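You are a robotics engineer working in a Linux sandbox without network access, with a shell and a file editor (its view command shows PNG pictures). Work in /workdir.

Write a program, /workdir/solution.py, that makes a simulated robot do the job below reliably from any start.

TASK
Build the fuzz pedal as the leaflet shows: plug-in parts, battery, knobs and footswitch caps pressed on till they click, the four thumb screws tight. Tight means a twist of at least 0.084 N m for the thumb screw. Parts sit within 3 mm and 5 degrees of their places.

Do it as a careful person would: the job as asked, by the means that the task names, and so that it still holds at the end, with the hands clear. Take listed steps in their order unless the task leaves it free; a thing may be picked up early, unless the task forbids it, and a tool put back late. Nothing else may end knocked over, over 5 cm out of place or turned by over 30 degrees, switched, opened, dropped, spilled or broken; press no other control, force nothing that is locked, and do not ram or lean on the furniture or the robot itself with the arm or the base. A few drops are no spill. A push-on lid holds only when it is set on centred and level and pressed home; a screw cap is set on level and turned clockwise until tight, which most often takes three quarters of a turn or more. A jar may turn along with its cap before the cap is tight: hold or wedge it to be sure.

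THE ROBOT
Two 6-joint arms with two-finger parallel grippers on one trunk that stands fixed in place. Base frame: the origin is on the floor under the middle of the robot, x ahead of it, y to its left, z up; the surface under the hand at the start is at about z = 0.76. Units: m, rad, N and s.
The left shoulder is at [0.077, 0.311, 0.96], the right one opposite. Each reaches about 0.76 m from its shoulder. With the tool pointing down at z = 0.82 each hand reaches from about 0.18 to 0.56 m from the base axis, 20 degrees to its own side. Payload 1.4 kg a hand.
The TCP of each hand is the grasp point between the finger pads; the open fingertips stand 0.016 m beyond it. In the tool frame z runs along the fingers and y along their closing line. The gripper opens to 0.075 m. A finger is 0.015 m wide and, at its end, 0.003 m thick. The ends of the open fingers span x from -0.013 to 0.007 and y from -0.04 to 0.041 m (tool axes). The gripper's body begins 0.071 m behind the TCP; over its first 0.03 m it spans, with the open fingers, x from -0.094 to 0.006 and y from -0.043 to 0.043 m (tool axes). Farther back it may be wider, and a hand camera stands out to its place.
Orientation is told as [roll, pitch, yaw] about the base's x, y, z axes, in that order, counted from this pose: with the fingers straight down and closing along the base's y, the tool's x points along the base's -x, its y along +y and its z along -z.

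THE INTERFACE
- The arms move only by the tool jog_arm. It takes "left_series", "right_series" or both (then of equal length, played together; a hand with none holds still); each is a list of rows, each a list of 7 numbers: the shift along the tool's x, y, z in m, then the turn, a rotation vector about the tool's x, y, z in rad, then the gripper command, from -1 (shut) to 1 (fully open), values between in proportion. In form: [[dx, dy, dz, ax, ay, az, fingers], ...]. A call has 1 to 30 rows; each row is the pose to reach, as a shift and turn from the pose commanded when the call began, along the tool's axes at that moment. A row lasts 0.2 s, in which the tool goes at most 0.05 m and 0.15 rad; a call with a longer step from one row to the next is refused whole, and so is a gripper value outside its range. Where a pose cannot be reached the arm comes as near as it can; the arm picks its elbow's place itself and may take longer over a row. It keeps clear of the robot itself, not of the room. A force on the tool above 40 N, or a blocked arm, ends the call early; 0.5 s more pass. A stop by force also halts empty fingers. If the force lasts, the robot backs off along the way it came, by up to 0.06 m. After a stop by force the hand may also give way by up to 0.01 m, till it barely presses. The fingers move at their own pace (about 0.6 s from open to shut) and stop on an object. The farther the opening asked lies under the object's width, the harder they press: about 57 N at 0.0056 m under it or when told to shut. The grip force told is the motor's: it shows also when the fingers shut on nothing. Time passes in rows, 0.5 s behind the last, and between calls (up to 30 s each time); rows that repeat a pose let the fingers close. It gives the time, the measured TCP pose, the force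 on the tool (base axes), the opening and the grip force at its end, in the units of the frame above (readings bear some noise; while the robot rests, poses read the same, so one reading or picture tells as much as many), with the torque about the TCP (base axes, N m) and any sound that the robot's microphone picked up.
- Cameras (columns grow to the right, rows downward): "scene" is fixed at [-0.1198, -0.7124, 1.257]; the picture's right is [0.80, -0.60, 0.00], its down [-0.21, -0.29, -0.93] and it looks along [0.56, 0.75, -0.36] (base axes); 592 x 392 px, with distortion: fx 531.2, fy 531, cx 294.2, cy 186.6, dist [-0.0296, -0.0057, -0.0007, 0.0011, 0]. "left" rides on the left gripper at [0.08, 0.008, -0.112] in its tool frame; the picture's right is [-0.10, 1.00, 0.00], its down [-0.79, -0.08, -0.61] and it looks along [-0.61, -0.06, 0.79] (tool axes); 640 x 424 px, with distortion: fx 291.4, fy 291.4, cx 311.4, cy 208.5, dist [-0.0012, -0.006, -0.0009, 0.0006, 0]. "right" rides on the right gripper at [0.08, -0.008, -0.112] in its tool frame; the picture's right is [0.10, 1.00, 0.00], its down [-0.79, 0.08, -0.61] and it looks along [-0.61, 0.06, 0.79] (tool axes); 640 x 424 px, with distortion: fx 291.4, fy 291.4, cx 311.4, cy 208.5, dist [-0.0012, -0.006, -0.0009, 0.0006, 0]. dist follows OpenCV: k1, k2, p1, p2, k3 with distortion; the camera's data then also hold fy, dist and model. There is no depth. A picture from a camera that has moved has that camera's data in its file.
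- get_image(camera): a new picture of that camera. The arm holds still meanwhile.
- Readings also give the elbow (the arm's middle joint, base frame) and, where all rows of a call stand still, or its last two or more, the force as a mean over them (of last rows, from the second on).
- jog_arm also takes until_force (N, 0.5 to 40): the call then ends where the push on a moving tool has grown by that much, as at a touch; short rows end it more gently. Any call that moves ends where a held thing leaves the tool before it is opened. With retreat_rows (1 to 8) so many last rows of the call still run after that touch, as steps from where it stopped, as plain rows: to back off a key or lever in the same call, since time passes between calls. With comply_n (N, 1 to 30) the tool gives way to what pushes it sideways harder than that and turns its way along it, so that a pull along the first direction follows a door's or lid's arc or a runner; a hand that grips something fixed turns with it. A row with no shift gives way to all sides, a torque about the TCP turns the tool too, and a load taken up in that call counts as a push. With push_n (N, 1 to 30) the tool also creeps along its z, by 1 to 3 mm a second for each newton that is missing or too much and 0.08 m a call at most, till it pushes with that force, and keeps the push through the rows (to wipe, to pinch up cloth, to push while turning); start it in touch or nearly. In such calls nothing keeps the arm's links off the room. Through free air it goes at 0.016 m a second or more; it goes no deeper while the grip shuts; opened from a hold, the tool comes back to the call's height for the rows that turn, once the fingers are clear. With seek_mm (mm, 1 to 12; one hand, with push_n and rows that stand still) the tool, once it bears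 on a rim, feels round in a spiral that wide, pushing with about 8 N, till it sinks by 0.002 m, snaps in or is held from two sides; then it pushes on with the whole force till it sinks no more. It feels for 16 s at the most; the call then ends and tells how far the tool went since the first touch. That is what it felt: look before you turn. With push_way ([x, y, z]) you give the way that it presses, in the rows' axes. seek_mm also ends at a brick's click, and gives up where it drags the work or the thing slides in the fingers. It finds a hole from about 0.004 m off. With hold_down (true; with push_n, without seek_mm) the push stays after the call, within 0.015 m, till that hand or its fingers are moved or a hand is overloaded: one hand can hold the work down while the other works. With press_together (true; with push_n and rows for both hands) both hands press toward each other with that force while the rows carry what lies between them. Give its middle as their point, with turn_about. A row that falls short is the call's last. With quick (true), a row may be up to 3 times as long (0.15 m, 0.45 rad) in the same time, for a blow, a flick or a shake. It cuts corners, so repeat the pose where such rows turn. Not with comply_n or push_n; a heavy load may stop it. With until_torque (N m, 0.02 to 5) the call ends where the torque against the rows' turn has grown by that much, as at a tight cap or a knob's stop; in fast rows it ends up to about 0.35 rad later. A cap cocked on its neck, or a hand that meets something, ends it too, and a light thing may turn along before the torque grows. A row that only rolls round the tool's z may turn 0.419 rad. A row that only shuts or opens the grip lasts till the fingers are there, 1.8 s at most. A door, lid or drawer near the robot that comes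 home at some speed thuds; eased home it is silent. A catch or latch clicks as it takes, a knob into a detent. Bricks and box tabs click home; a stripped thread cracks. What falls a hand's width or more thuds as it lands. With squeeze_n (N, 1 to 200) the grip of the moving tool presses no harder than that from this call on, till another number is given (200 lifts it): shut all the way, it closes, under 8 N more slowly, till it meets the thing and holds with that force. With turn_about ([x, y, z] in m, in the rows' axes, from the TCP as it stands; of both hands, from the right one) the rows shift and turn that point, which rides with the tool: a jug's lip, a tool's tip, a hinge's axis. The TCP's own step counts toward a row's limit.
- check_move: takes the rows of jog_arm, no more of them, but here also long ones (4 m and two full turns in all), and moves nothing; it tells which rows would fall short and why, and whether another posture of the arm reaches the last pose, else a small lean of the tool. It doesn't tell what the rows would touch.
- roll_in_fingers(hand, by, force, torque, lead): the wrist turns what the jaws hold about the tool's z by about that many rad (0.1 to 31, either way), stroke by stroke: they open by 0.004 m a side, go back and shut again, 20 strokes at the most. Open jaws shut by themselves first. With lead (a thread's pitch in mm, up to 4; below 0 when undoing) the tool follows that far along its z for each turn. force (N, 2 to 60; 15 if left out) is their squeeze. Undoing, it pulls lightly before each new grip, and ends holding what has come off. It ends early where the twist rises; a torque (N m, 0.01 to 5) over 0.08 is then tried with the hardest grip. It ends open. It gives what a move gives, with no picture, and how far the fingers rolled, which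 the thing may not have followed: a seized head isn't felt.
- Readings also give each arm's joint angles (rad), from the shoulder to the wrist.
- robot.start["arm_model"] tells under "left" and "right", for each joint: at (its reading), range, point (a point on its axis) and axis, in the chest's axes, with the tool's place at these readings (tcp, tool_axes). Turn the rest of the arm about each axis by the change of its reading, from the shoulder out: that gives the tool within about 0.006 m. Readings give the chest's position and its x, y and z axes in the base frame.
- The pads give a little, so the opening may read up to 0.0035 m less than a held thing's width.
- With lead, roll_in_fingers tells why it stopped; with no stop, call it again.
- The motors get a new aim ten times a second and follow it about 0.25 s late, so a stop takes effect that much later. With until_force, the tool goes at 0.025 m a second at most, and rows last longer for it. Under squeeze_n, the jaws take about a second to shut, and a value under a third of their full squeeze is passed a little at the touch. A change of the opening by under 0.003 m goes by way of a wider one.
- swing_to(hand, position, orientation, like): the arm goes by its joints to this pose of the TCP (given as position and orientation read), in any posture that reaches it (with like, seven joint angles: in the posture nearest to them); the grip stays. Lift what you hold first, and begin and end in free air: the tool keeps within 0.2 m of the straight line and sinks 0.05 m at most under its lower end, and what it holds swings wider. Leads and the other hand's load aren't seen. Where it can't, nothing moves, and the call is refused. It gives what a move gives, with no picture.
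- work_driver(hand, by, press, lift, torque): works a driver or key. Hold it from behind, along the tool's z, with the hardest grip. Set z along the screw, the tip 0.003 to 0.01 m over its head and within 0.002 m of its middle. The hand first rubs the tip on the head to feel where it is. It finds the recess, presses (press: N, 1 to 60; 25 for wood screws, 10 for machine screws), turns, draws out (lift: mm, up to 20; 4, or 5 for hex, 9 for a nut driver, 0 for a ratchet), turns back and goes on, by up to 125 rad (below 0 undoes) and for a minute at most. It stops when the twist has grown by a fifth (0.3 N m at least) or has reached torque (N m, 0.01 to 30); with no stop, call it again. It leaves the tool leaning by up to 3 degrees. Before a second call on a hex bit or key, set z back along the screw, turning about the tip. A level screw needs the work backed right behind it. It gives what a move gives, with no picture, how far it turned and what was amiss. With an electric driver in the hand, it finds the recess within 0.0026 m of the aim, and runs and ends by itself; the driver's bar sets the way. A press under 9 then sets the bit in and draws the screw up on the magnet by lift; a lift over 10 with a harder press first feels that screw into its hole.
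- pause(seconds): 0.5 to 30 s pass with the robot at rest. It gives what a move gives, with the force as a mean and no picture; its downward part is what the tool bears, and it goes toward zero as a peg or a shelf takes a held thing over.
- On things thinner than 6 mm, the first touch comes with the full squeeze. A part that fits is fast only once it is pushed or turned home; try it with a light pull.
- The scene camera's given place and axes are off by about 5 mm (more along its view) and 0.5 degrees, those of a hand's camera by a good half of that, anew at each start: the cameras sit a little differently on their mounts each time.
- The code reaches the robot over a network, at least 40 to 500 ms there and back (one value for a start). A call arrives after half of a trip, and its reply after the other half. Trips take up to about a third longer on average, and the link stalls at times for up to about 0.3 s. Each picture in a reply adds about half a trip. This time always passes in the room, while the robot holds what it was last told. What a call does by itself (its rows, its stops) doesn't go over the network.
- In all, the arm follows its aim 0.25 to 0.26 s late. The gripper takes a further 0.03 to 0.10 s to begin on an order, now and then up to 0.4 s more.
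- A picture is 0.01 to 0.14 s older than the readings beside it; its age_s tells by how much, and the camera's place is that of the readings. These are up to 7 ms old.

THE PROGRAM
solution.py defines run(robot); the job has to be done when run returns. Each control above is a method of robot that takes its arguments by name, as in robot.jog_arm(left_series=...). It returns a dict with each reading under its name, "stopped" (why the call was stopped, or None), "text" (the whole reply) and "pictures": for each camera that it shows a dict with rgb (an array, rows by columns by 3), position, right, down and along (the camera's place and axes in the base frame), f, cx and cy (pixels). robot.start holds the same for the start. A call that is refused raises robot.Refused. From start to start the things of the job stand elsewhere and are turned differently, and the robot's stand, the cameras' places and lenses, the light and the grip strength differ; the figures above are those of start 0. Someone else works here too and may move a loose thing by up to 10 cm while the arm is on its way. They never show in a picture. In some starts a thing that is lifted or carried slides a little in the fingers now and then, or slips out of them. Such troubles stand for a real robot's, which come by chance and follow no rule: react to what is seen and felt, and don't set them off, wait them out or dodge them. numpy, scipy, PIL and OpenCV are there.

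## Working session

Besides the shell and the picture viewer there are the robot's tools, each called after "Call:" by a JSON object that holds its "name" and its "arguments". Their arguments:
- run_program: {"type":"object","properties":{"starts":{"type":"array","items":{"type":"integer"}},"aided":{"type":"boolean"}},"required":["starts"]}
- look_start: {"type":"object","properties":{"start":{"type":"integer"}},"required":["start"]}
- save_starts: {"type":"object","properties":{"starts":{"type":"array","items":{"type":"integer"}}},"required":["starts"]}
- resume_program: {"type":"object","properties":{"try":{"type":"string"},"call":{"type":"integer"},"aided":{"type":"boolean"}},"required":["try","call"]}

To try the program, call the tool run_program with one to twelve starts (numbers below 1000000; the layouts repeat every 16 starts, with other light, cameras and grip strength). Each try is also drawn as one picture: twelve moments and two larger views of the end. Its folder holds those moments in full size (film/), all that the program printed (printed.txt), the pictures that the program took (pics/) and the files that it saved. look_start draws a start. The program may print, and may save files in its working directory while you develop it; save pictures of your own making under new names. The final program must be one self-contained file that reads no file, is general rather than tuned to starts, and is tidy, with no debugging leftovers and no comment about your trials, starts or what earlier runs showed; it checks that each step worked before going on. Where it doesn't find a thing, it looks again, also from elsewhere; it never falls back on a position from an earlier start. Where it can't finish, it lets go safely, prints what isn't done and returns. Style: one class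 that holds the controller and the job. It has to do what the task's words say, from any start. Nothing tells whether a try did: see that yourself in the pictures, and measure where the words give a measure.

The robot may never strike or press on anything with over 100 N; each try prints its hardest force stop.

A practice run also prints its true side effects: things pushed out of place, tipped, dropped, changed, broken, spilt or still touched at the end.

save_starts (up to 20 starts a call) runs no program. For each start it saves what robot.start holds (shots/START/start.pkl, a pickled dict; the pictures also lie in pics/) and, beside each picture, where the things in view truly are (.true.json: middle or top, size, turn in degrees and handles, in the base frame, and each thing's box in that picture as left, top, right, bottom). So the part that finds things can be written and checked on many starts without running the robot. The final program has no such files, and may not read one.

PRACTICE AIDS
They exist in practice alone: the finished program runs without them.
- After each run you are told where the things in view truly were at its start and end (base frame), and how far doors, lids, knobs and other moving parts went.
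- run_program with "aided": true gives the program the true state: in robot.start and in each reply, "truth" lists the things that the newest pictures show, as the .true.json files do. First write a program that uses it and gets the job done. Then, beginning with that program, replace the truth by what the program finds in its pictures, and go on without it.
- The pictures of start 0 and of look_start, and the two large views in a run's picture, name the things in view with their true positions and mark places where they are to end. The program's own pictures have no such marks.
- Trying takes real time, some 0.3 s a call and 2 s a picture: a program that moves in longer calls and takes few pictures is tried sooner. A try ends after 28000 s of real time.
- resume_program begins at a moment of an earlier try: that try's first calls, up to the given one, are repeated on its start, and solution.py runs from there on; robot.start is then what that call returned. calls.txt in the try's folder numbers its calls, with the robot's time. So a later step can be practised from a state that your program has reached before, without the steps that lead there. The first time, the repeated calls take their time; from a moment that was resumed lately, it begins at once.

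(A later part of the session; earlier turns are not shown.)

```bash
cd /workdir; cat src/g_handle.py
```

```text
    # ------------------------------------------------------------ planning

    def height_maps(self, left_out=None):
        """The heights of what stands on the table, widened and raised by each of the margins."""
        heights = np.full(MAP_SIZE, self.table.pose[2, 3], np.float32)
        solids = [apply(thing.pose, corners) for thing in self.others(left_out) if thing.parent.name != "hand"
                  for corners in thing.shape.corners]
        solids += [apply(hand.tray.pose, NEIGHBOURS * (1, np.sign(hand.arm.base[1]), 1)) for hand in self.hands
                   if hand.tray.pose is not None] + [hand.arm.base + COLUMN for hand in self.hands]
        for points in sorted(solids, key=lambda each: each[:, 2].max()):
            outline = cv2.convexHull(((points[:, 1::-1] - MAP_CORNER[::-1]) / MM * 8).astype(np.int32))
            cv2.fillConvexPoly(heights, outline, float(points[:, 2].max()), shift=3)
        discs = [np.hypot(*np.mgrid[-7:8, -7:8]) <= side for side, _ in MARGINS]
        return np.array([cv2.dilate(heights, disc.astype(np.uint8)) + below * MM for disc, (_, below) in zip(discs, MARGINS)])

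    def rate(self, hand, tools, openings, maps):
        """How well the arm can hold each of these poses of the tool; minus infinity where it cannot."""
        def gaps(poses, points, margins):
            x, y, z = np.moveaxis(poses[:, :3].astype(np.float32) @ np.c_[points, np.ones(len(points))].T.astype(np.float32), 1, 0)
            rows, columns = (np.clip((each - start) / MM + 0.5, 0, size - 1).astype(np.int32)
                             for each, start, size in zip((x, y), MAP_CORNER, MAP_SIZE))
            return [z - maps[margin, rows, columns] for margin in margins]

        room = joint_room(hand.arm, joints_for(hand.arm, tools))
        lean = np.arccos(np.clip(-tools[:, 2, 2], -1, 1)) / DEG
        scores = np.where(room > 0.07, np.minimum(room / 0.3, 1) - np.abs(tools[:, 2, 1]) * 3 - np.square(lean / 60), -np.inf)
        openings = np.broadcast_to(openings, scores.shape)
        for opening in np.unique(openings):
            points = np.vstack([gripper_points(round(opening / MM)), apply(hand.camera.local, hand.camera.shape.skin[::3])])
            margins = np.digitize(-points[:, 2], (2 * MM, 50 * MM))
            for share in (slice(None, None, 23), slice(None)):
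                chosen = np.nonzero((openings == opening) & (scores > -np.inf))[0]
                for index in np.array_split(chosen, len(chosen) // 1500 + 1):
                    needed, wanted = gaps(tools[index], points[share], (margins[share], margins[share] + 1))
                    scores[index[(needed < 0).any(1)]] = -np.inf
                    if share.step is None:
                        scores[index] += sum(0.3 * (wanted[:, margins == each] > 0).all(1) for each in range(3))
        return scores

    def rate_places(self, hand, grips, chosen, places, maps, room, open_maps=None):
        """For each of a thing's places and each chosen grip, how well the hand holds it there, with that room to open."""
        scores = np.full((len(places), len(grips.poses)), -np.inf)
        for place, row in zip(places, scores):
            rises = place[2, :3] @ grips.poses[:, :3, 1:3]
            which = np.nonzero(chosen & (np.abs(rises[:, 0]) < 0.45) & (rises[:, 1] < -0.5))[0]
            if len(which):
                tools, widths = place @ grips.poses[which], grips.widths[which]
                rates = self.rate(hand, tools, np.minimum(widths + room, WIDEST), maps if open_maps is None else open_maps)
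                good = np.isfinite(rates)
                row[which[good]] = (rates[good] + self.rate(hand, shifted(tools[good], -UP * MM), widths[good] - MM, maps)) / 2
        return scores

    def rests(self, hand, thing, near, turns):
        """Poses with these turns in which the thing stands on a bare patch near that point, if there is one."""
        deck = hand.tray if near[0] > 0.45 else self.table
        heights = self.height_maps(thing)[0] - deck.pose[2, 3]
        spots = np.array(list(itertools.product(np.arange(-0.03, 0.035, 0.005), np.arange(-0.12, 0.125, 0.005))))
        cells = tuple(((spots + near * np.sign(hand.arm.base[:2]) - MAP_CORNER) / MM).astype(int).T)
        bare, borne = (cv2.distanceTransform(each.astype(np.uint8), cv2.DIST_L2, 3)[cells] * MM - thing.shape.reach
                       for each in (heights < 2.5 * MM, heights > -2.5 * MM))
        worth = np.where((bare > 0) & (borne > 0), 3 * np.minimum(bare, 0.07) - np.abs(spots) @ (2, 1), -np.inf)
        spot = np.r_[spots[worth.argmax()] + near * np.sign(hand.arm.base[:2]), deck.pose[2, 3]]
        return [frame(spot - np.r_[each[:2] @ thing.shape.middle, (thing.shape.skin @ each[2]).min()], each)
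                for each in turns if np.isfinite(worth).any()]

    def plan(self, hand, thing, goals):
        """A grip with which the thing can be taken to one of the goals, or else to a rest on the way there."""
        grips, maps, pointed = grips_for(thing.name), self.height_maps(thing), thing.name == "knob"
        starts = shifted(thing.pose, UP * 0.5 * MM) @ grips.spins
        for room, open_maps in ((9 * MM, self.height_maps()), (6 * MM, maps), (3 * MM, maps)):
            taking = self.rate_places(hand, grips, True, starts, maps, room, open_maps) + grips.firmness
            if np.isfinite(taking).any():
                break
        else:
            raise Setback(f"the {thing.name} lies where it cannot be gripped")
        places = (np.array(goals)[:, None] @ grips.spins).reshape(-1, 4, 4)
        upright = grips.poses[:, 2, 2] < -np.cos(25 * DEG if pointed else MOST_LEAN)
        leaving = self.rate_places(hand, grips, upright, places, maps, 5 * MM)
        scores = leaving + (taking if pointed else taking.max(0))
        direct = np.isfinite(scores).any()
        if not direct:
            turns = [about_z(yaw * DEG) for yaw in range(0, 360, 20)]
            lying = [] if thing.name in DECKS else [each for each in resting_turns(thing.name) if abs(each[2, 2]) < 0.5]
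            turns += lying + [each @ about_z(np.pi) for each in lying if len(grips.spins) > 1]
            places = [place for near in RESTS for place in self.rests(hand, thing, near, turns)]
            holds = self.rate_places(hand, grips, grips.firmness > -0.7, places, maps, 9 * MM) + grips.firmness - 4
            leaving = leaving.max(0)
            for regrip in range(3):
                onward = (holds + leaving).max(1, keepdims=True)
                leaving = np.maximum(leaving, (holds + onward).max(0))
            scores = taking.max(0) + holds + onward
        if not np.isfinite(scores).any():
            raise Setback(f"no grip takes the {thing.name} where it is to go")
        place, index = np.unravel_index(scores.argmax(), scores.shape)
        spin = grips.spins[place if direct and pointed else taking[:, index].argmax()]
        return Record(tool=spin @ grips.poses[index], width=grips.widths[index], contact=apply(spin, grips.contacts[index]),
                      room=room, direct=direct, place=places[place] @ inverse(spin))

    def viewpoints(self, hand, thing, count, skip=0):
        """Poses of the tool from which its camera sees the thing well, each from another side, but for the best few."""
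        point = apply(thing.pose, thing.shape.middle)
        bearings, leans, distances, dips = np.reshape(np.meshgrid(
            np.arange(-90, 91, 15) * DEG, np.arange(0, 41, 8) * DEG, np.arange(0.13, 0.25, 0.015) + thing.shape.reach / 2, (0, 0.35)), (4, -1))
        rotations = leaning(np.arctan2(*(point - hand.arm.base)[1::-1]) + 0 * leans, leans) @ about_z(-bearings)
        sights = (rotations @ about_y(dips) @ SIGHT_LINE)
        eyes = point - sights * distances[:, None]
        tools = frame(eyes - rotations @ hand.mount[:3, 3], rotations)
        usable = np.isfinite(self.rate(hand, shifted(tools, -12 * MM * UP), WIDEST, self.height_maps()))
        tools, eyes, sights, worth = tools[usable], eyes[usable], sights[usable], 1 / distances[usable]
        points = apply(thing.pose, thing.shape.skin[::len(thing.shape.skin) // 20 + 1])
        for other in self.others(thing):
            back = inverse(other.pose)
            if np.linalg.norm(apply(other.pose, other.shape.middle) - point) < other.shape.reach + 0.06:
                worth *= [1.02 - hidden_by(other.shape, apply(back, points), eye).mean() for eye in apply(back, eyes)]
        chosen = []
        for _ in range(min(skip + count, len(tools))):
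            chosen.append(np.argmax(worth * (0.4 - sights[:, 2])))
            worth *= ramp(np.linalg.norm(sights - sights[chosen[-1]], axis=1), 0, 0.9)
        return sorted(tools[chosen[skip:]], key=lambda tool: np.linalg.norm(step_between(hand.pose, tool)[3:]))

    # ------------------------------------------------------------ handling

    def inspect(self, hand, thing):
        """Looks at a small loose thing from close by and works out afresh how it rests; tells whether it is there."""
        point, views = apply(thing.pose, thing.shape.middle), []
        for attempt in range(2):
            views += self.tour(hand, self.viewpoints(hand, thing, 3, len(views)))
            fits = self.candidates(thing, views, point[:2], [0.006 + thing.shape.reach / 2] * 2, [thing.pose])
            if not fits or fits[0].merit < LEAST_MERIT / 2:
                return False
            best = fits[0]
            rivals = [fit.merit for fit in fits if fit.pose[:3, 2] @ best.pose[:3, 2] < 0.8]
            if best.merit > max(SURE_MERIT, max(rivals, default=0) + 5):
                break
        if best.merit < LEAST_MERIT or best.tinted < LEAST_TINTED or best.support < LEAST_SUPPORT - 0.13:
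            return False
        self.put(thing, self.table, best.pose, best.doubt + doubt(5, 0.3, 0, 20))
        self.level(thing)
        self.take_in(views[-1], thing, best)
        return thing.name != "knob" or tilt_of(thing.pose) > 60 * DEG or self.read_pointer(thing, views)

    def level(self, thing):
        """Where a thing is all but flat on the ground, takes it to be just so."""
        up = thing.pose[2, :3]
        flat = unit(up * (np.abs(up) > 0.11))
        pose = thing.pose @ frame(thing.shape.middle, turn(np.cross(flat, up))) @ frame(-thing.shape.middle)
        fall = self.ground(apply(pose, [thing.shape.middle]), thing)[0] - apply(pose, thing.shape.skin)[:, 2].min()
        if abs(fall) < 1.5 * MM and abs(flat[2]) % 0.999 < 0.002:
            self.put(thing, self.table, shifted(pose, UP * fall), doubt(5, 0.5, 0.5, 20))

    def tour(self, hand, tools, *things):
        """Takes a picture from each of these poses of the tool."""
        views = []
        for tool in tools:
            self.travel(hand, tool, WIDEST)
            self.look(hand, *things)
            views.append(self.views[-1])
        return views

    def grip(self, hand, thing, grip):
        """Closes the fingers on the thing."""
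        opening = min(grip.width + grip.room, WIDEST)
        tool = thing.pose @ grip.tool
        rise = apply(thing.pose, grip.contact)[2] + 16 * MM - apply(tool, (0, 0, FINGER_END * MM))[2]
        self.travel(hand, shifted(tool, UP * rise), opening)
        if not self.look(hand, thing) and thing.name in DECKS:
            raise Setback(f"the {thing.name} is not where it was")
        self.settle(hand, shifted(thing.pose @ grip.tool, UP * rise), np.r_[[MM] * 2, 3 * MM, [2 * DEG] * 3])
        self.glide(hand, shifted(thing.pose @ grip.tool, UP * MM), pace=0.004)
        self.settle(hand, thing.pose @ grip.tool, np.r_[[0.6 * MM] * 3, [1.5 * DEG] * 3], apply(inverse(grip.tool), grip.contact))
        self.jog(hand, [hand.command], 0.0)
        if not -4 * MM < hand.width - grip.width < 0.5 * MM:
            thing.tilt = 90 * DEG * (tilt_of(thing.pose) < 45 * DEG)
            raise Setback(f"the fingers did not close on the {thing.name}")
        local = inverse(hand.pose) @ thing.pose
        closing, contact = local[:3, :3] @ grip.tool[:3, 1], apply(local, grip.contact)
        if HANDLES[thing.name][0][2] == "round" and abs(grip.tool[2, 1]) < 0.5:
            closing = unit(np.array([0, 1, 0]) - local[1, 2] * local[:3, 2])
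        local = frame(contact * [1, 0, 1], turn(np.cross(closing, (0, 1, 0))) @ local[:3, :3]) @ frame(-grip.contact)
        self.put(thing, hand, hand.pose @ local, np.diag(np.square([0.5 * MM, 0.3 * MM, 0.5 * MM, DEG, 2.5 * DEG, DEG])), grip.contact)
        hand.held, hand.held_width = thing, hand.width

    def let_go(self, hand, base):
        """Opens the fingers a little and lifts them clear; the thing now rides on the base."""
        thing = hand.held
        self.relax(hand)
        self.attach(thing, base)
        self.loosen(thing, doubt(0.7, 1, 2, 2))
        hand.held = None
        self.relax(hand, min(hand.width + 7 * MM, WIDEST))
        self.glide(hand, shifted(hand.pose, UP * 0.02), pace=0.005)

    def lift(self, hand, height=0.03):
        self.glide(hand, shifted(hand.pose, UP * height), pace=0.005, learning=0)
        self.check_hold(hand)

    def check_hold(self, hand):
        """Looks how the thing sits in the fingers now."""
        if hand.width < hand.held_width - 2.5 * MM:
            raise Setback(f"the {hand.held.name} has slipped out of the fingers")
        self.look(hand)
        if hand.held.name in DECKS:
            self.loosen(hand.held, doubt(0.2, 0.6, 1, 0.5))
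            self.measure(self.views[-1], hand.held)

    def set_down(self, hand, place):
        """Leaves the held thing at this place on the table."""
        thing = hand.held
        self.travel(hand, shifted(place, UP * 8 * MM) @ inverse(thing.local))
        self.check_hold(hand)
        self.glide(hand, shifted(place, -UP * 2 * MM) @ inverse(thing.local), pace=0.002, learning=0)
        self.let_go(hand, self.table)
        thing.tilt = tilt_of(place)

    # ------------------------------------------------------------ fitting

    @staticmethod
    def miss(seat, thing):
        return step_between(seat.base.pose @ seat.place, thing.pose)

    @staticmethod
    def hold_over(hand, seat, rise, offset=(0, 0)):
        """The tool's pose that has the held thing that high over its seat."""
        return shifted(seat.base.pose @ seat.place, (*offset, rise)) @ inverse(hand.held.local)

    def line_up(self, hand, seat, rise, offset=(0, 0)):
        """Brings the held thing to that height over its seat, as exactly as the arm can."""
        goal = self.hold_over(hand, seat, rise, offset)
        tolerance = np.r_[0.35 * MM, 0.35 * MM, 0.7 * MM, 1.2 * DEG, 1.2 * DEG, seat.play * DEG]
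        if np.linalg.norm(step_between(hand.pose, goal)[:3]) > 2.5 * MM:
            self.glide(hand, goal, pace=0.004)
        self.settle(hand, goal, tolerance, hand.held.local[:3, 3])

    def aim(self, hand):
        """Looks at the held part and tells whether the pedal shows where it was."""
        self.check_hold(hand)
        return any(self.views[-1].fits.get(id(thing), Record(taken=False)).taken for thing in self.known(*LANDMARKS)
                   if thing is self.pedal or thing.parent is self.pedal)

    def enter(self, hand, seat):
        """Brings the held part over its seat and lowers it past each rim on the way in."""
        self.clicked = False
        self.travel(hand, self.hold_over(hand, seat, seat.rims[0] + 12 * MM))
        if not self.aim(hand):
            raise Setback("the pedal is not where it was")
        self.line_up(hand, seat, seat.rims[0] + 4 * MM)
        for rim in seat.rims:
            self.pass_rim(hand, seat, rim)

    def pass_rim(self, hand, seat, rim):
        """Lowers the held part and presses it in; where it meets the rim at that height, it tries again close by."""
        thing = hand.held
        for offset in PECKS:
            self.aim(hand)
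            stuck = self.miss(seat, thing)[2] < rim - MM
            if not stuck:
                self.line_up(hand, seat, rim + 1.8 * MM, offset)
            self.glide(hand, self.hold_over(hand, seat, rim - 4 * MM, offset), pace=0.001, learning=0)
            if self.miss(seat, thing)[2] > rim - seat.bite:
                self.press(hand, thing.pose[:3, 3], seat.nudges)
            if not self.clicked and (stuck or self.miss(seat, thing)[2] < rim - seat.bite):
                if not seat.forces:
                    return
                self.glide(hand, shifted(hand.pose, -UP * (self.miss(seat, thing)[2] + 2 * MM)), pace=0.002, learning=0)
                self.press(hand, thing.pose[:3, 3], seat.forces)
            if self.clicked or stuck:
                return
            self.glide(hand, shifted(hand.pose, UP * 4 * MM), pace=0.002, learning=0)
        raise Setback(f"the {thing.name} does not go in")

    def press(self, hand, point, forces):
        """Presses down on the point with each of the forces in turn, till there is a click, and eases off."""
        for force in forces:
            if self.clicked or self.push(hand, point, -np.outer([force - 2, force, force], UP))["stopped"]:
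                break
        self.push(hand, point, -np.outer([8, 8, 1, 1] if self.clicked else [1, 1], UP))

    def press_home(self, hand, seat):
        """Presses with the shut fingertips on a part that is in its seat but has not clicked."""
        thing = seat.thing
        top = apply(thing.pose, (0, 0, thing.shape.high[2]))
        yaws, leans = np.reshape(np.meshgrid(np.arange(0, 360, 15) * DEG, np.arange(0, 21, 5) * DEG), (2, -1))
        tools = frame(top, leaning(yaws, leans)) @ frame(-FINGERTIPS)
        tool = tools[self.rate(hand, shifted(tools, -2 * MM * UP), 0.0, self.height_maps(thing)).argmax()]
        self.travel(hand, shifted(tool, UP * 8 * MM), 0.0)
        self.look(hand)
        tool = shifted(tool, apply(thing.pose, (0, 0, thing.shape.high[2])) - top)
        self.settle(hand, shifted(tool, UP * 3 * MM), np.r_[[0.6 * MM] * 2, MM, [3 * DEG] * 3], FINGERTIPS)
        self.glide(hand, shifted(tool, -UP * 2 * MM), pace=0.002, learning=0)
        self.press(hand, apply(hand.pose, FINGERTIPS), [*seat.forces, 34])
        self.glide(hand, shifted(hand.pose, UP * 0.02), pace=0.005)
        return self.clicked
```

```bash
cd /workdir; cat src/e_find.py; cat dev/tr.py
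```

```text
    # ------------------------------------------------------------ finding

    def ground(self, points, thing=None):
        """The height of the table, tray, floor or plate that lies under each point."""
        heights = np.full(len(points), self.table.pose[2, 3])
        for deck in self.known(*DECKS):
            if deck is not thing and deck.parent.name != "hand":
                top = deck.shape.corners[0].max(0)
                local = apply(inverse(deck.pose), np.c_[points[:, :2], heights * 0 + deck.pose[2, 3]])
                over = (np.abs(local[:, :2]) < top[:2] + MM).all(1)
                heights[over] = np.maximum(heights[over], deck.pose[2, 3] + top[2] - local[over, 2])
        return heights

    def free_tints(self, view, thing):
        """The thing's colours in the view, but for what the gripper and known things account for."""
        hidden = silhouette(view, view.gripper, view.pose @ view.tool, 4)
        tints, any_tint = {}, 0
        for colour in dict.fromkeys(filter(None, thing.shape.colours[:1 if thing.name in DECKS else None])):
            free = ~hidden
            for other in self.others(thing):
                if colour == "silver" and "tray" not in other.name:
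                    free &= ~silhouette(view, other.shape, other.pose, 3)
                elif colour in other.shape.colours:
                    free &= ~silhouette(view, other.shape, other.pose, 2, colour)
            tints[colour] = tint(view, colour) * free
            any_tint += tint(view, "sheen" if colour == "silver" else colour) * free * (colour != "pins")
        return Record(view=view, hidden=hidden, tints=tints, any_tint=any_tint)

    def spots(self, thing, pictures, middle, half, count):
        """The places in an area where the views agree most on the thing's colour."""
        xs, ys = (np.arange(-each, each, 2 * MM) + centre for centre, each in zip(middle, half))
        grid = np.stack(np.meshgrid(xs, ys, [0.0], indexing="ij"), -1)[:, :, 0]
        ground = self.ground(grid.reshape(-1, 3), thing).reshape(grid.shape[:2])
        size, votes = thing.shape.reach / (2 * MM), []
        for rise in (5 * MM, thing.shape.high[2] - 3 * MM):
            grid[..., 2] = ground + rise
            total, voters = np.zeros((2, *grid.shape[:2]), np.float32)
            for picture in pictures:
                pixels = project(picture.view, grid)
                free = sample((~picture.hidden).astype(np.float32), pixels)
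                total += free * np.log(sample(cv2.blur(picture.any_tint, (3, 3)), pixels) + 0.1)
                voters += free
            votes.append(cv2.GaussianBlur(np.exp((total - 0.7) / (voters + 0.3)), (0, 0), size / 3))
        grid[..., 2] = ground + 7 * MM
        votes = np.maximum(*votes)
        peaks = (votes == cv2.dilate(votes, np.ones((int(size) // 2 * 2 + 1,) * 2))) & (votes > 0.13)
        return grid[peaks][np.argsort(-votes[peaks])[:count]]

    def rough_poses(self, thing, pictures, sights, spot, slack):
        """The likeliest of the ways in which the thing may rest near the spot, upright and otherwise."""
        shape = thing.shape
        steps = np.array([(x, y, z, 0, 0, 0) for x, y in itertools.product(np.arange(-slack, slack + MM / 2, MM), repeat=2)
                          for z in (-0.7 * MM, 0.7 * MM, 4 * MM)])
        coloured = [(colour, corners * 0.7 + corners.mean(0) * 0.3)
                    for colour, corners in zip(shape.colours[:2], shape.corners) if colour]
        rated = []
        for rotation in resting_turns(thing.name):
            pose = frame(spot - rotation @ np.vstack([corners for _, corners in coloured]).mean(0), rotation)
            pose[2, 3] += self.ground(spot[None], thing)[0] - apply(pose, shape.skin)[:, 2].min()
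            scores = -np.abs(steps[:, 2]) / MM * 0.5
            for picture, (view, blockers) in zip(pictures, sights):
                marks = seen_marks(view, shape, pose, blockers)
                if len(marks.index) > 5:
                    scores = scores + (edge_agreement(marks, spot, steps, 1.5 * (thing.name == "battery")) - 0.15) @ lone_share(marks)
                    for colour, corners in coloured:
                        pixels = project(view, apply(pose, corners) + steps[:, None, :3])
                        scores = scores + (sample(picture.tints[colour], pixels).mean(1) - 0.3) * len(marks.index) / 5
            rated.append((-scores.max(), nudged(pose, steps[scores.argmax()])))
        poses = [pose for _, pose in sorted(rated, key=lambda pair: pair[0])]
        return [pose for pose in poses if pose[2, 2] > 0.99][:2] + [pose for pose in poses[:5] if pose[2, 2] < 0.99][:3]

    @staticmethod
    def colour_merit(thing, pose, pictures):
        """How well the pose covers the thing's colours and nothing else, and the share that has them."""
        merit, area, tinted = 0.0, 1e-6, 0.0
        for picture in pictures:
            scale = picture.view.focal[0] / np.linalg.norm(pose[:3, 3] - picture.view.pose[:3, 3]) * thing.shape.reach
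            labels = painted(picture.view, thing.shape, pose)
            ring = (cv2.dilate(labels, np.ones((13, 13))) > 0) & (cv2.dilate(labels, np.ones((3, 3))) == 0)
            for number, colour in enumerate(thing.shape.colours, 1):
                if colour is None or not ring.any():
                    continue
                covered = picture.tints[colour][(labels == number) & ~picture.hidden]
                least, most, weight = COLOUR_WORTH.get(colour, (0.3, 0.9, 1))
                least = max(least, tint(picture.view, colour)[ring].mean())
                worth = (np.minimum(covered, most) - least).sum() * weight
                merit += worth / scale ** 2 * len(thing.shape.points) / 4
                area, tinted = area + len(covered), tinted + covered.sum()
        return merit, tinted / area

    @staticmethod
    def backdrop(sights, spot):
        """The marks of known things about the spot, and how well they show there: nothing can stand before those."""
        steps = np.array([(x, y, 0, 0, 0, 0) for x, y in itertools.product(np.arange(-3, 4) * 0.5 * MM, repeat=2)])
        found = []
        for view, blockers in sights:
            for shape, pose, _ in blockers[1:]:
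                marks = seen_marks(view, shape, pose, blockers[:1])
                marks = seen_marks(view, shape, pose, [], index=marks.index[np.linalg.norm(marks.points - spot, axis=1) < 0.03])
                if len(marks.index):
                    merits = (edge_agreement(marks, spot, steps, 0) - 0.35) * lone_share(marks)
                    found.append((view.pose[:3, 3], marks.points, np.maximum(merits[merits.sum(1).argmax()], 0)))
        return found

    def candidates(self, thing, views, middle, half, guesses=()):
        """Poses in the area, or near the guesses, at which the views show the thing; the best come first."""
        pictures = [self.free_tints(view, thing) for view in views]
        spots = self.spots(thing, pictures, middle, half, 9 if thing.name in ("transistor", "chip") else 4)
        found = []
        for spot, guess in [(spot, None) for spot in spots] + [(apply(pose, thing.shape.middle), pose) for pose in guesses]:
            near = [picture for picture in pictures if inside(picture.view, project(picture.view, spot), 12)]
            near = sorted(near, key=lambda picture: np.linalg.norm(spot - picture.view.pose[:3, 3])
                          + picture.hidden[tuple(project(picture.view, spot).astype(int)[::-1])])[:6]
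            if not near:
                continue
            sights = [(picture.view, self.blockers(picture.view, thing, spot)) for picture in near]
            backdrop = self.backdrop(sights, spot)
            slack = (9 if thing.name in ("chip", "battery") else 6) * MM
            for pose in self.rough_poses(thing, near, sights, spot, slack) if guess is None else [guess]:
                resting = apply(pose, thing.shape.skin)[:, 2].min() < self.ground(spot[None], thing)[0] + MM
                for covariance in [doubt(0.8, 1.2, 7, 7)] + [doubt(0.6, 0.5, 0.7, 6)] * int(resting):
                    fit = match(sights, thing.shape, pose, covariance + doubt(1.5 * (guess is not None), 0, 0, 0))
                    merit, fit.tinted = self.colour_merit(thing, fit.pose, near)
                    back = inverse(fit.pose)
                    merit -= sum(merits @ hidden_by(thing.shape, apply(back, points), apply(back, eye), -MM)
                                 for eye, points, merits in backdrop)
                    fit.merit = (fit.merit + merit + self.likeliness(thing, fit.pose)) / np.sqrt(len(near))
                    fit.doubt = covariance
                    if fit.count > 14:
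                        found.append(fit)
        return sorted(found, key=lambda fit: -fit.merit)

    def likeliness(self, thing, pose):
        """A bonus for a pose at rest with the tilt that is expected, and a fine for one within other things."""
        points = apply(pose, thing.shape.skin)
        height = (points[:, 2] - self.ground(points, thing)).min()
        askew = min(np.linalg.norm(np.abs(pose[2, :3]) - np.abs(rotation[2])) for rotation in resting_turns(thing.name))
        gaps = [gap_between(other.shape, other.pose, thing.shape, pose, 2 * MM) for other in self.others(thing)
                if other.name not in DECKS]
        propped = min(gaps, default=1) < 2 * MM or any(
            clearance(tray.shape, apply(inverse(tray.pose), points[points[:, 2] > tray.pose[2, 3] + 3 * MM]), 2 * MM) < 2 * MM
            for tray in self.known("parts tray"))
        loose = max(ramp(abs(height), MM, 3 * MM), ramp(askew, 3 * DEG, 9 * DEG))
        return BONUS * ((abs(tilt_of(pose) - thing.tilt) < 25 * DEG) - loose * (1 if propped else 3)
                        - 20 * ramp(-min([height, *gaps]), 1.5 * MM, 3.5 * MM))

    def find_outline(self, thing, views, middle, half, yaws):
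        """Finds one of the large things, which all lie about level, by its outline."""
        level = frame((*middle, self.table.pose[2, 3] + DECKS[thing.name]))
        rows = self.dependence(views[-1], level[:3, 3]) - self.dependence(self.table, level[:3, 3])
        spreads = np.sqrt(np.diag(rows @ self.covariance @ rows.T))
        plate = thing.shape.colours[0] is not None
        askew = 0.05 if not plate else 0.2 if thing.pose is None else 4
        rough = len(views) == 1 and (plate or spreads[2] > 4 * MM)
        xs, ys = (np.arange(-each, each + MM, (5 if len(views) == 1 else 3) * MM) for each in half)
        zs = (-0.025, 0, 0.025) if rough else (0,) if len(views) == 1 else np.linspace(-2, 2, 7) * spreads[2]
        steps = np.array([(x, y, z, 0, 0, 0) for x in xs for y in ys for z in zs])
        picture = self.free_tints(views[-1], thing) if plate else None
        rated = []
        for yaw in yaws:
            pose, scores = level @ frame(rotation=about_z(yaw)), np.zeros(len(steps))
            for view in views:
                marks = seen_marks(view, thing.shape, pose, [], bold=True, margin=-200)
                if len(marks.index):
                    scores += edge_agreement(marks, pose[:3, 3], steps, 6 if rough else 3).sum(1)
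                    for share, worth in ((0.85, 1), (1.2, -1)) * plate:
                        pixels = project(view, apply(pose, thing.shape.points[marks.index[::3]] * share) + steps[:, None, :3])
                        scores += sample(picture.any_tint, pixels).sum(1) * worth * 2
            rated += [(scores[index], nudged(pose, steps[index])) for index in np.argsort(-scores)[:2]]
        covariance = doubt(4, spreads[2] / MM * 0.7 + 0.7 + 6 * plate, spreads[3:5].max() / DEG + 0.2 + askew + plate, 3.5)
        fits = [match([(view, self.blockers(view, thing, pose[:3, 3])) for view in views], thing.shape, pose, covariance)
                for _, pose in sorted(rated, key=lambda pair: -pair[0])[:10 if plate else 5]]
        fit = max(fits, key=lambda each: each.merit)
        if fit.count < 60 or fit.support < LEAST_SUPPORT + (-0.06 if plate else 0.03):
            return False
        self.put(thing, self.table, frame((*fit.pose[:2, 3], level[2, 3]), about_z(yaw_of(fit.pose))),
                 doubt(100, 15 if plate else 0.3, askew, 20))
        if thing.name not in LANDMARKS:
            fit.information, fit.pull = fit.information / 20, fit.pull / 20
        self.take_in(views[-1], thing, fit)
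        return True

    def read_pointer(self, knob, views, most=180):
        """Turns the knob's estimate, by that many degrees at most, till its x axis runs along the dark line on its top."""
        yaws, asides = np.arange(-most, most, 0.5) * DEG, np.arange(-12, 13) * 0.2 * MM
        lines = np.array(list(itertools.product(np.linspace(3, 8, 11) * MM, asides, knob.shape.high[2:])))
        points = apply(knob.pose, lines @ about_z(-yaws))
        scores = np.zeros(len(yaws))
        for view in views:
            light = np.log(sample(view.rgb, project(view, points)).mean(2) + 8).reshape(len(yaws), -1, len(asides)).mean(1)
            dark = np.minimum(light[:, :-14], light[:, 14:]) - light[:, 7:-7]
            scores += (dark * np.exp(-0.5 * np.square(asides[7:-7] / MM))).max(1)
        if scores.max() > 0.08 * len(views):
            knob.anchor = knob.anchor @ frame(rotation=about_z(yaws[scores.argmax()]))
            self.refresh()
        return scores.max() > 0.08 * len(views)
"""tracing wrappers (dev only)"""
from runner import *
import re
P=PedalBuilder
def N(b): return getattr(b.robot,'n',0)
LOG=[None]
def say(b,*a):
    if LOG[0] is None: LOG[0]=open('log.txt','w') if isinstance(b.robot,Logged) else sys.stdout
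    print(f'{N(b):4d}',*a,file=LOG[0],flush=True)
def checkpoint(b,label=''):
    if isinstance(b.robot,Logged): freeze(b,f'ck{b.robot.n}.pkl'); say(b,'CK',label)
prog.print=lambda *a: (print(*a,file=LOG[0] or sys.stdout,flush=True))
def v3(x): return '['+' '.join(f'{c:.1f}' for c in x)+']'
def mi(b,seat,t):
    if getattr(seat,'place',None) is None or t is None or t.pose is None: return ''
    e=b.miss(seat,t); return v3(e[:3]*1000)+v3(e[3:]/DEG)
def fs(v,t):
    f=v.fits.get(id(t)); return f'{t.name} s{f.support:.2f} n{f.count} u{getattr(f,"surprise",0):.1f}' if f else t.name+' unseen'
def snap(b,tag,things,scale=2.5,pad=40):
    if isinstance(b.robot,Logged):
        try: cv2.imwrite(f'p{N(b):04d}{tag}.jpg',overlay(b,b.views[-1],things,scale=scale,box='auto',pad=pad))
        except Exception as e: print('snap',e)
def wrapm(name,after=None,before=None):
    f=getattr(P,name,None)
    if f is None: return
    def g(b,*a,**k):
        n=N(b)
        if before: before(b,*a,**k)
        r=f(b,*a,**k)
        if after: after(b,r,n,*a,**k)
        return r
    g.__name__=name; setattr(P,name,g)
S=Record(seat=None,detail=False,fits=None)
def a_cand(b,r,n,t,views,*a):
    if isinstance(b.robot,Logged) and (not r or r[0].merit<17): freeze(b,f'ca{N(b)}_{t.name}.pkl',(t,views,a))
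    S.fits=r; say(b,'cand',t.name,' | '.join(f'{f.merit:.0f} s{f.support:.2f} c{f.tinted:.2f} {v3(f.pose[:3,3]*1000)} t{tilt_of(f.pose)/DEG:.0f}' for f in r[:1]),[round(f.merit) for f in r[1:4]])
wrapm('candidates',a_cand)
def a_plan(b,g,n,h,t,*a,**k):
    T=t.pose@g.tool; P2=g.place@g.tool; say(b,'plan',t.name,'direct' if g.direct else 'REST '+ps(g.place),'contact',v3(g.contact*1000),'w',round(g.width*1000,1),'lean',round(np.arccos(min(1,-T[2,2]))/DEG),round(np.arccos(min(1,-P2[2,2]))/DEG),'room',round(g.room*1000))
wrapm('plan',a_plan,lambda b,h,t,*a:(setattr(b,'planned',(t,a)),freeze(b,f'pl{N(b)}.pkl')) if isinstance(b.robot,Logged) and tilt_of(t.pose)>0.2 else 0)
def a_grip(b,r,n,h,t,g): say(b,'gripped',round(h.width*1000,1),'pre:',fs(b.views[-1],t),'calls',N(b)-n)
wrapm('grip',a_grip)
def a_lift(b,r,n,h,*a): say(b,'lifted',round(h.width*1000,1),fs(b.views[-1],h.held),v3(h.held.local[:3,3]*1000)); snap(b,'lift',[h.held],3)
wrapm('lift',a_lift)
def a_aim(b,r,n,h): v=b.views[-1]; seat=S.seat; say(b,' aim',r,fs(v,seat.base),fs(v,h.held) if h.held.name in DECKS else '',mi(b,seat,h.held)); snap(b,'aim',[h.held,seat.base],2)
wrapm('aim',a_aim)
wrapm('line_up',lambda b,r,n,h,seat,rise,*a:say(b,' lined',N(b)-n,mi(b,seat,h.held)))
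def b_enter(b,h,seat): S.seat=seat; S.detail=True
wrapm('enter',lambda b,r,n,h,seat:say(b,'ENTERED',seat.name),b_enter)
def sound(r): return ' '.join(l for l in r['text'].split('\n') if not re.match(r'(clock|(left|right)(_| joints)|chest|truth)',l))[:200]
def a_glide(b,r,n,h,*a,**k):
    if S.detail and h.held is not None and k.get('learning')==0 and a[0][2,3]<h.pose[2,3]+0.002: say(b,'  down',mi(b,S.seat,h.held),v3(h.force))
wrapm('glide',a_glide)
wrapm('push',lambda b,r,n,h,p,f:say(b,'  push',round(np.linalg.norm(f[-1])),mi(b,S.seat,h.held) if h.held else v3(h.pose[:3,3]*1000),v3(h.force)))
def a_jog(b,r,n,h,*a,**k):
    if sound(r) or r['stopped']: say(b,'  !!',r['stopped'],sound(r))
wrapm('jog',a_jog)
def b_let(b,*a): S.detail=False
wrapm('let_go',None,b_let)
def a_tour(b,r,n,h,tools,*ts):
    for t in ts:
        if r: say(b,'tour',' ; '.join(fs(v,t) for v in r),mi(b,S.seat,t) if S.seat is not None and S.seat.thing is t else ps(t.pose)); snap(b,'tour',[t],3)
wrapm('tour',a_tour)
wrapm('sits',lambda b,r,n,h,seat,hh:(say(b,'sits',r,mi(b,seat,seat.thing),' ; '.join(fs(v,seat.thing) for v in b.views[-2:])),snap(b,'sits',[seat.thing],2)))
wrapm('read_pointer',lambda b,r,n,t,*a:say(b,'pointer',r,round(yaw_of(t.pose)/DEG,1)))
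wrapm('find_outline',lambda b,r,n,t,*a:say(b,'outline',t.name,r,ps(t.pose) if r else ''))
wrapm('press_home',lambda b,r,n,*a:say(b,'PRESS_HOME',r))
wrapm('inspect',lambda b,r,n,h,t:snap(b,'insp',[t] if r else [],3) if r else say(b,'NOT THERE'))

def b_insist(b,step,h,*a):
    S.t0=N(b); S.detail=False; say(b,'=====',step.__name__,h.side,a[0].name if a else '',f'cpu {time.process_time():.0f}')
OUT=[]
def a_insist(b,r,n,step,h,*a):
    OUT.append(f"{a[0].name[:4] if a and step.__name__!='tighten' else step.__name__[:5]} {N(b)-n}{'' if r else ' FAILED'}")
    if isinstance(b.robot,Logged): freeze(b,f'ck{b.robot.n}.pkl')
wrapm('insist',a_insist,b_insist)
wrapm('recover',None,lambda b,h:say(b,'RECOVER',h.held.name if h.held else None,round(h.width*1000,1)))
def truth(b,name,near):
    T=[t for t in (b.robot.truth or []) if name in t['name']] if isinstance(b.robot,Logged) else []
    T=sorted(T,key=lambda t:np.linalg.norm(np.array(t['centre'])-near))
    return f"{T[0]['centre']} yaw {T[0]['yaw']} tilt {T[0]['tilt']}" if T and np.linalg.norm(np.array(T[0]['centre'])-near)<0.04 else '-'
```

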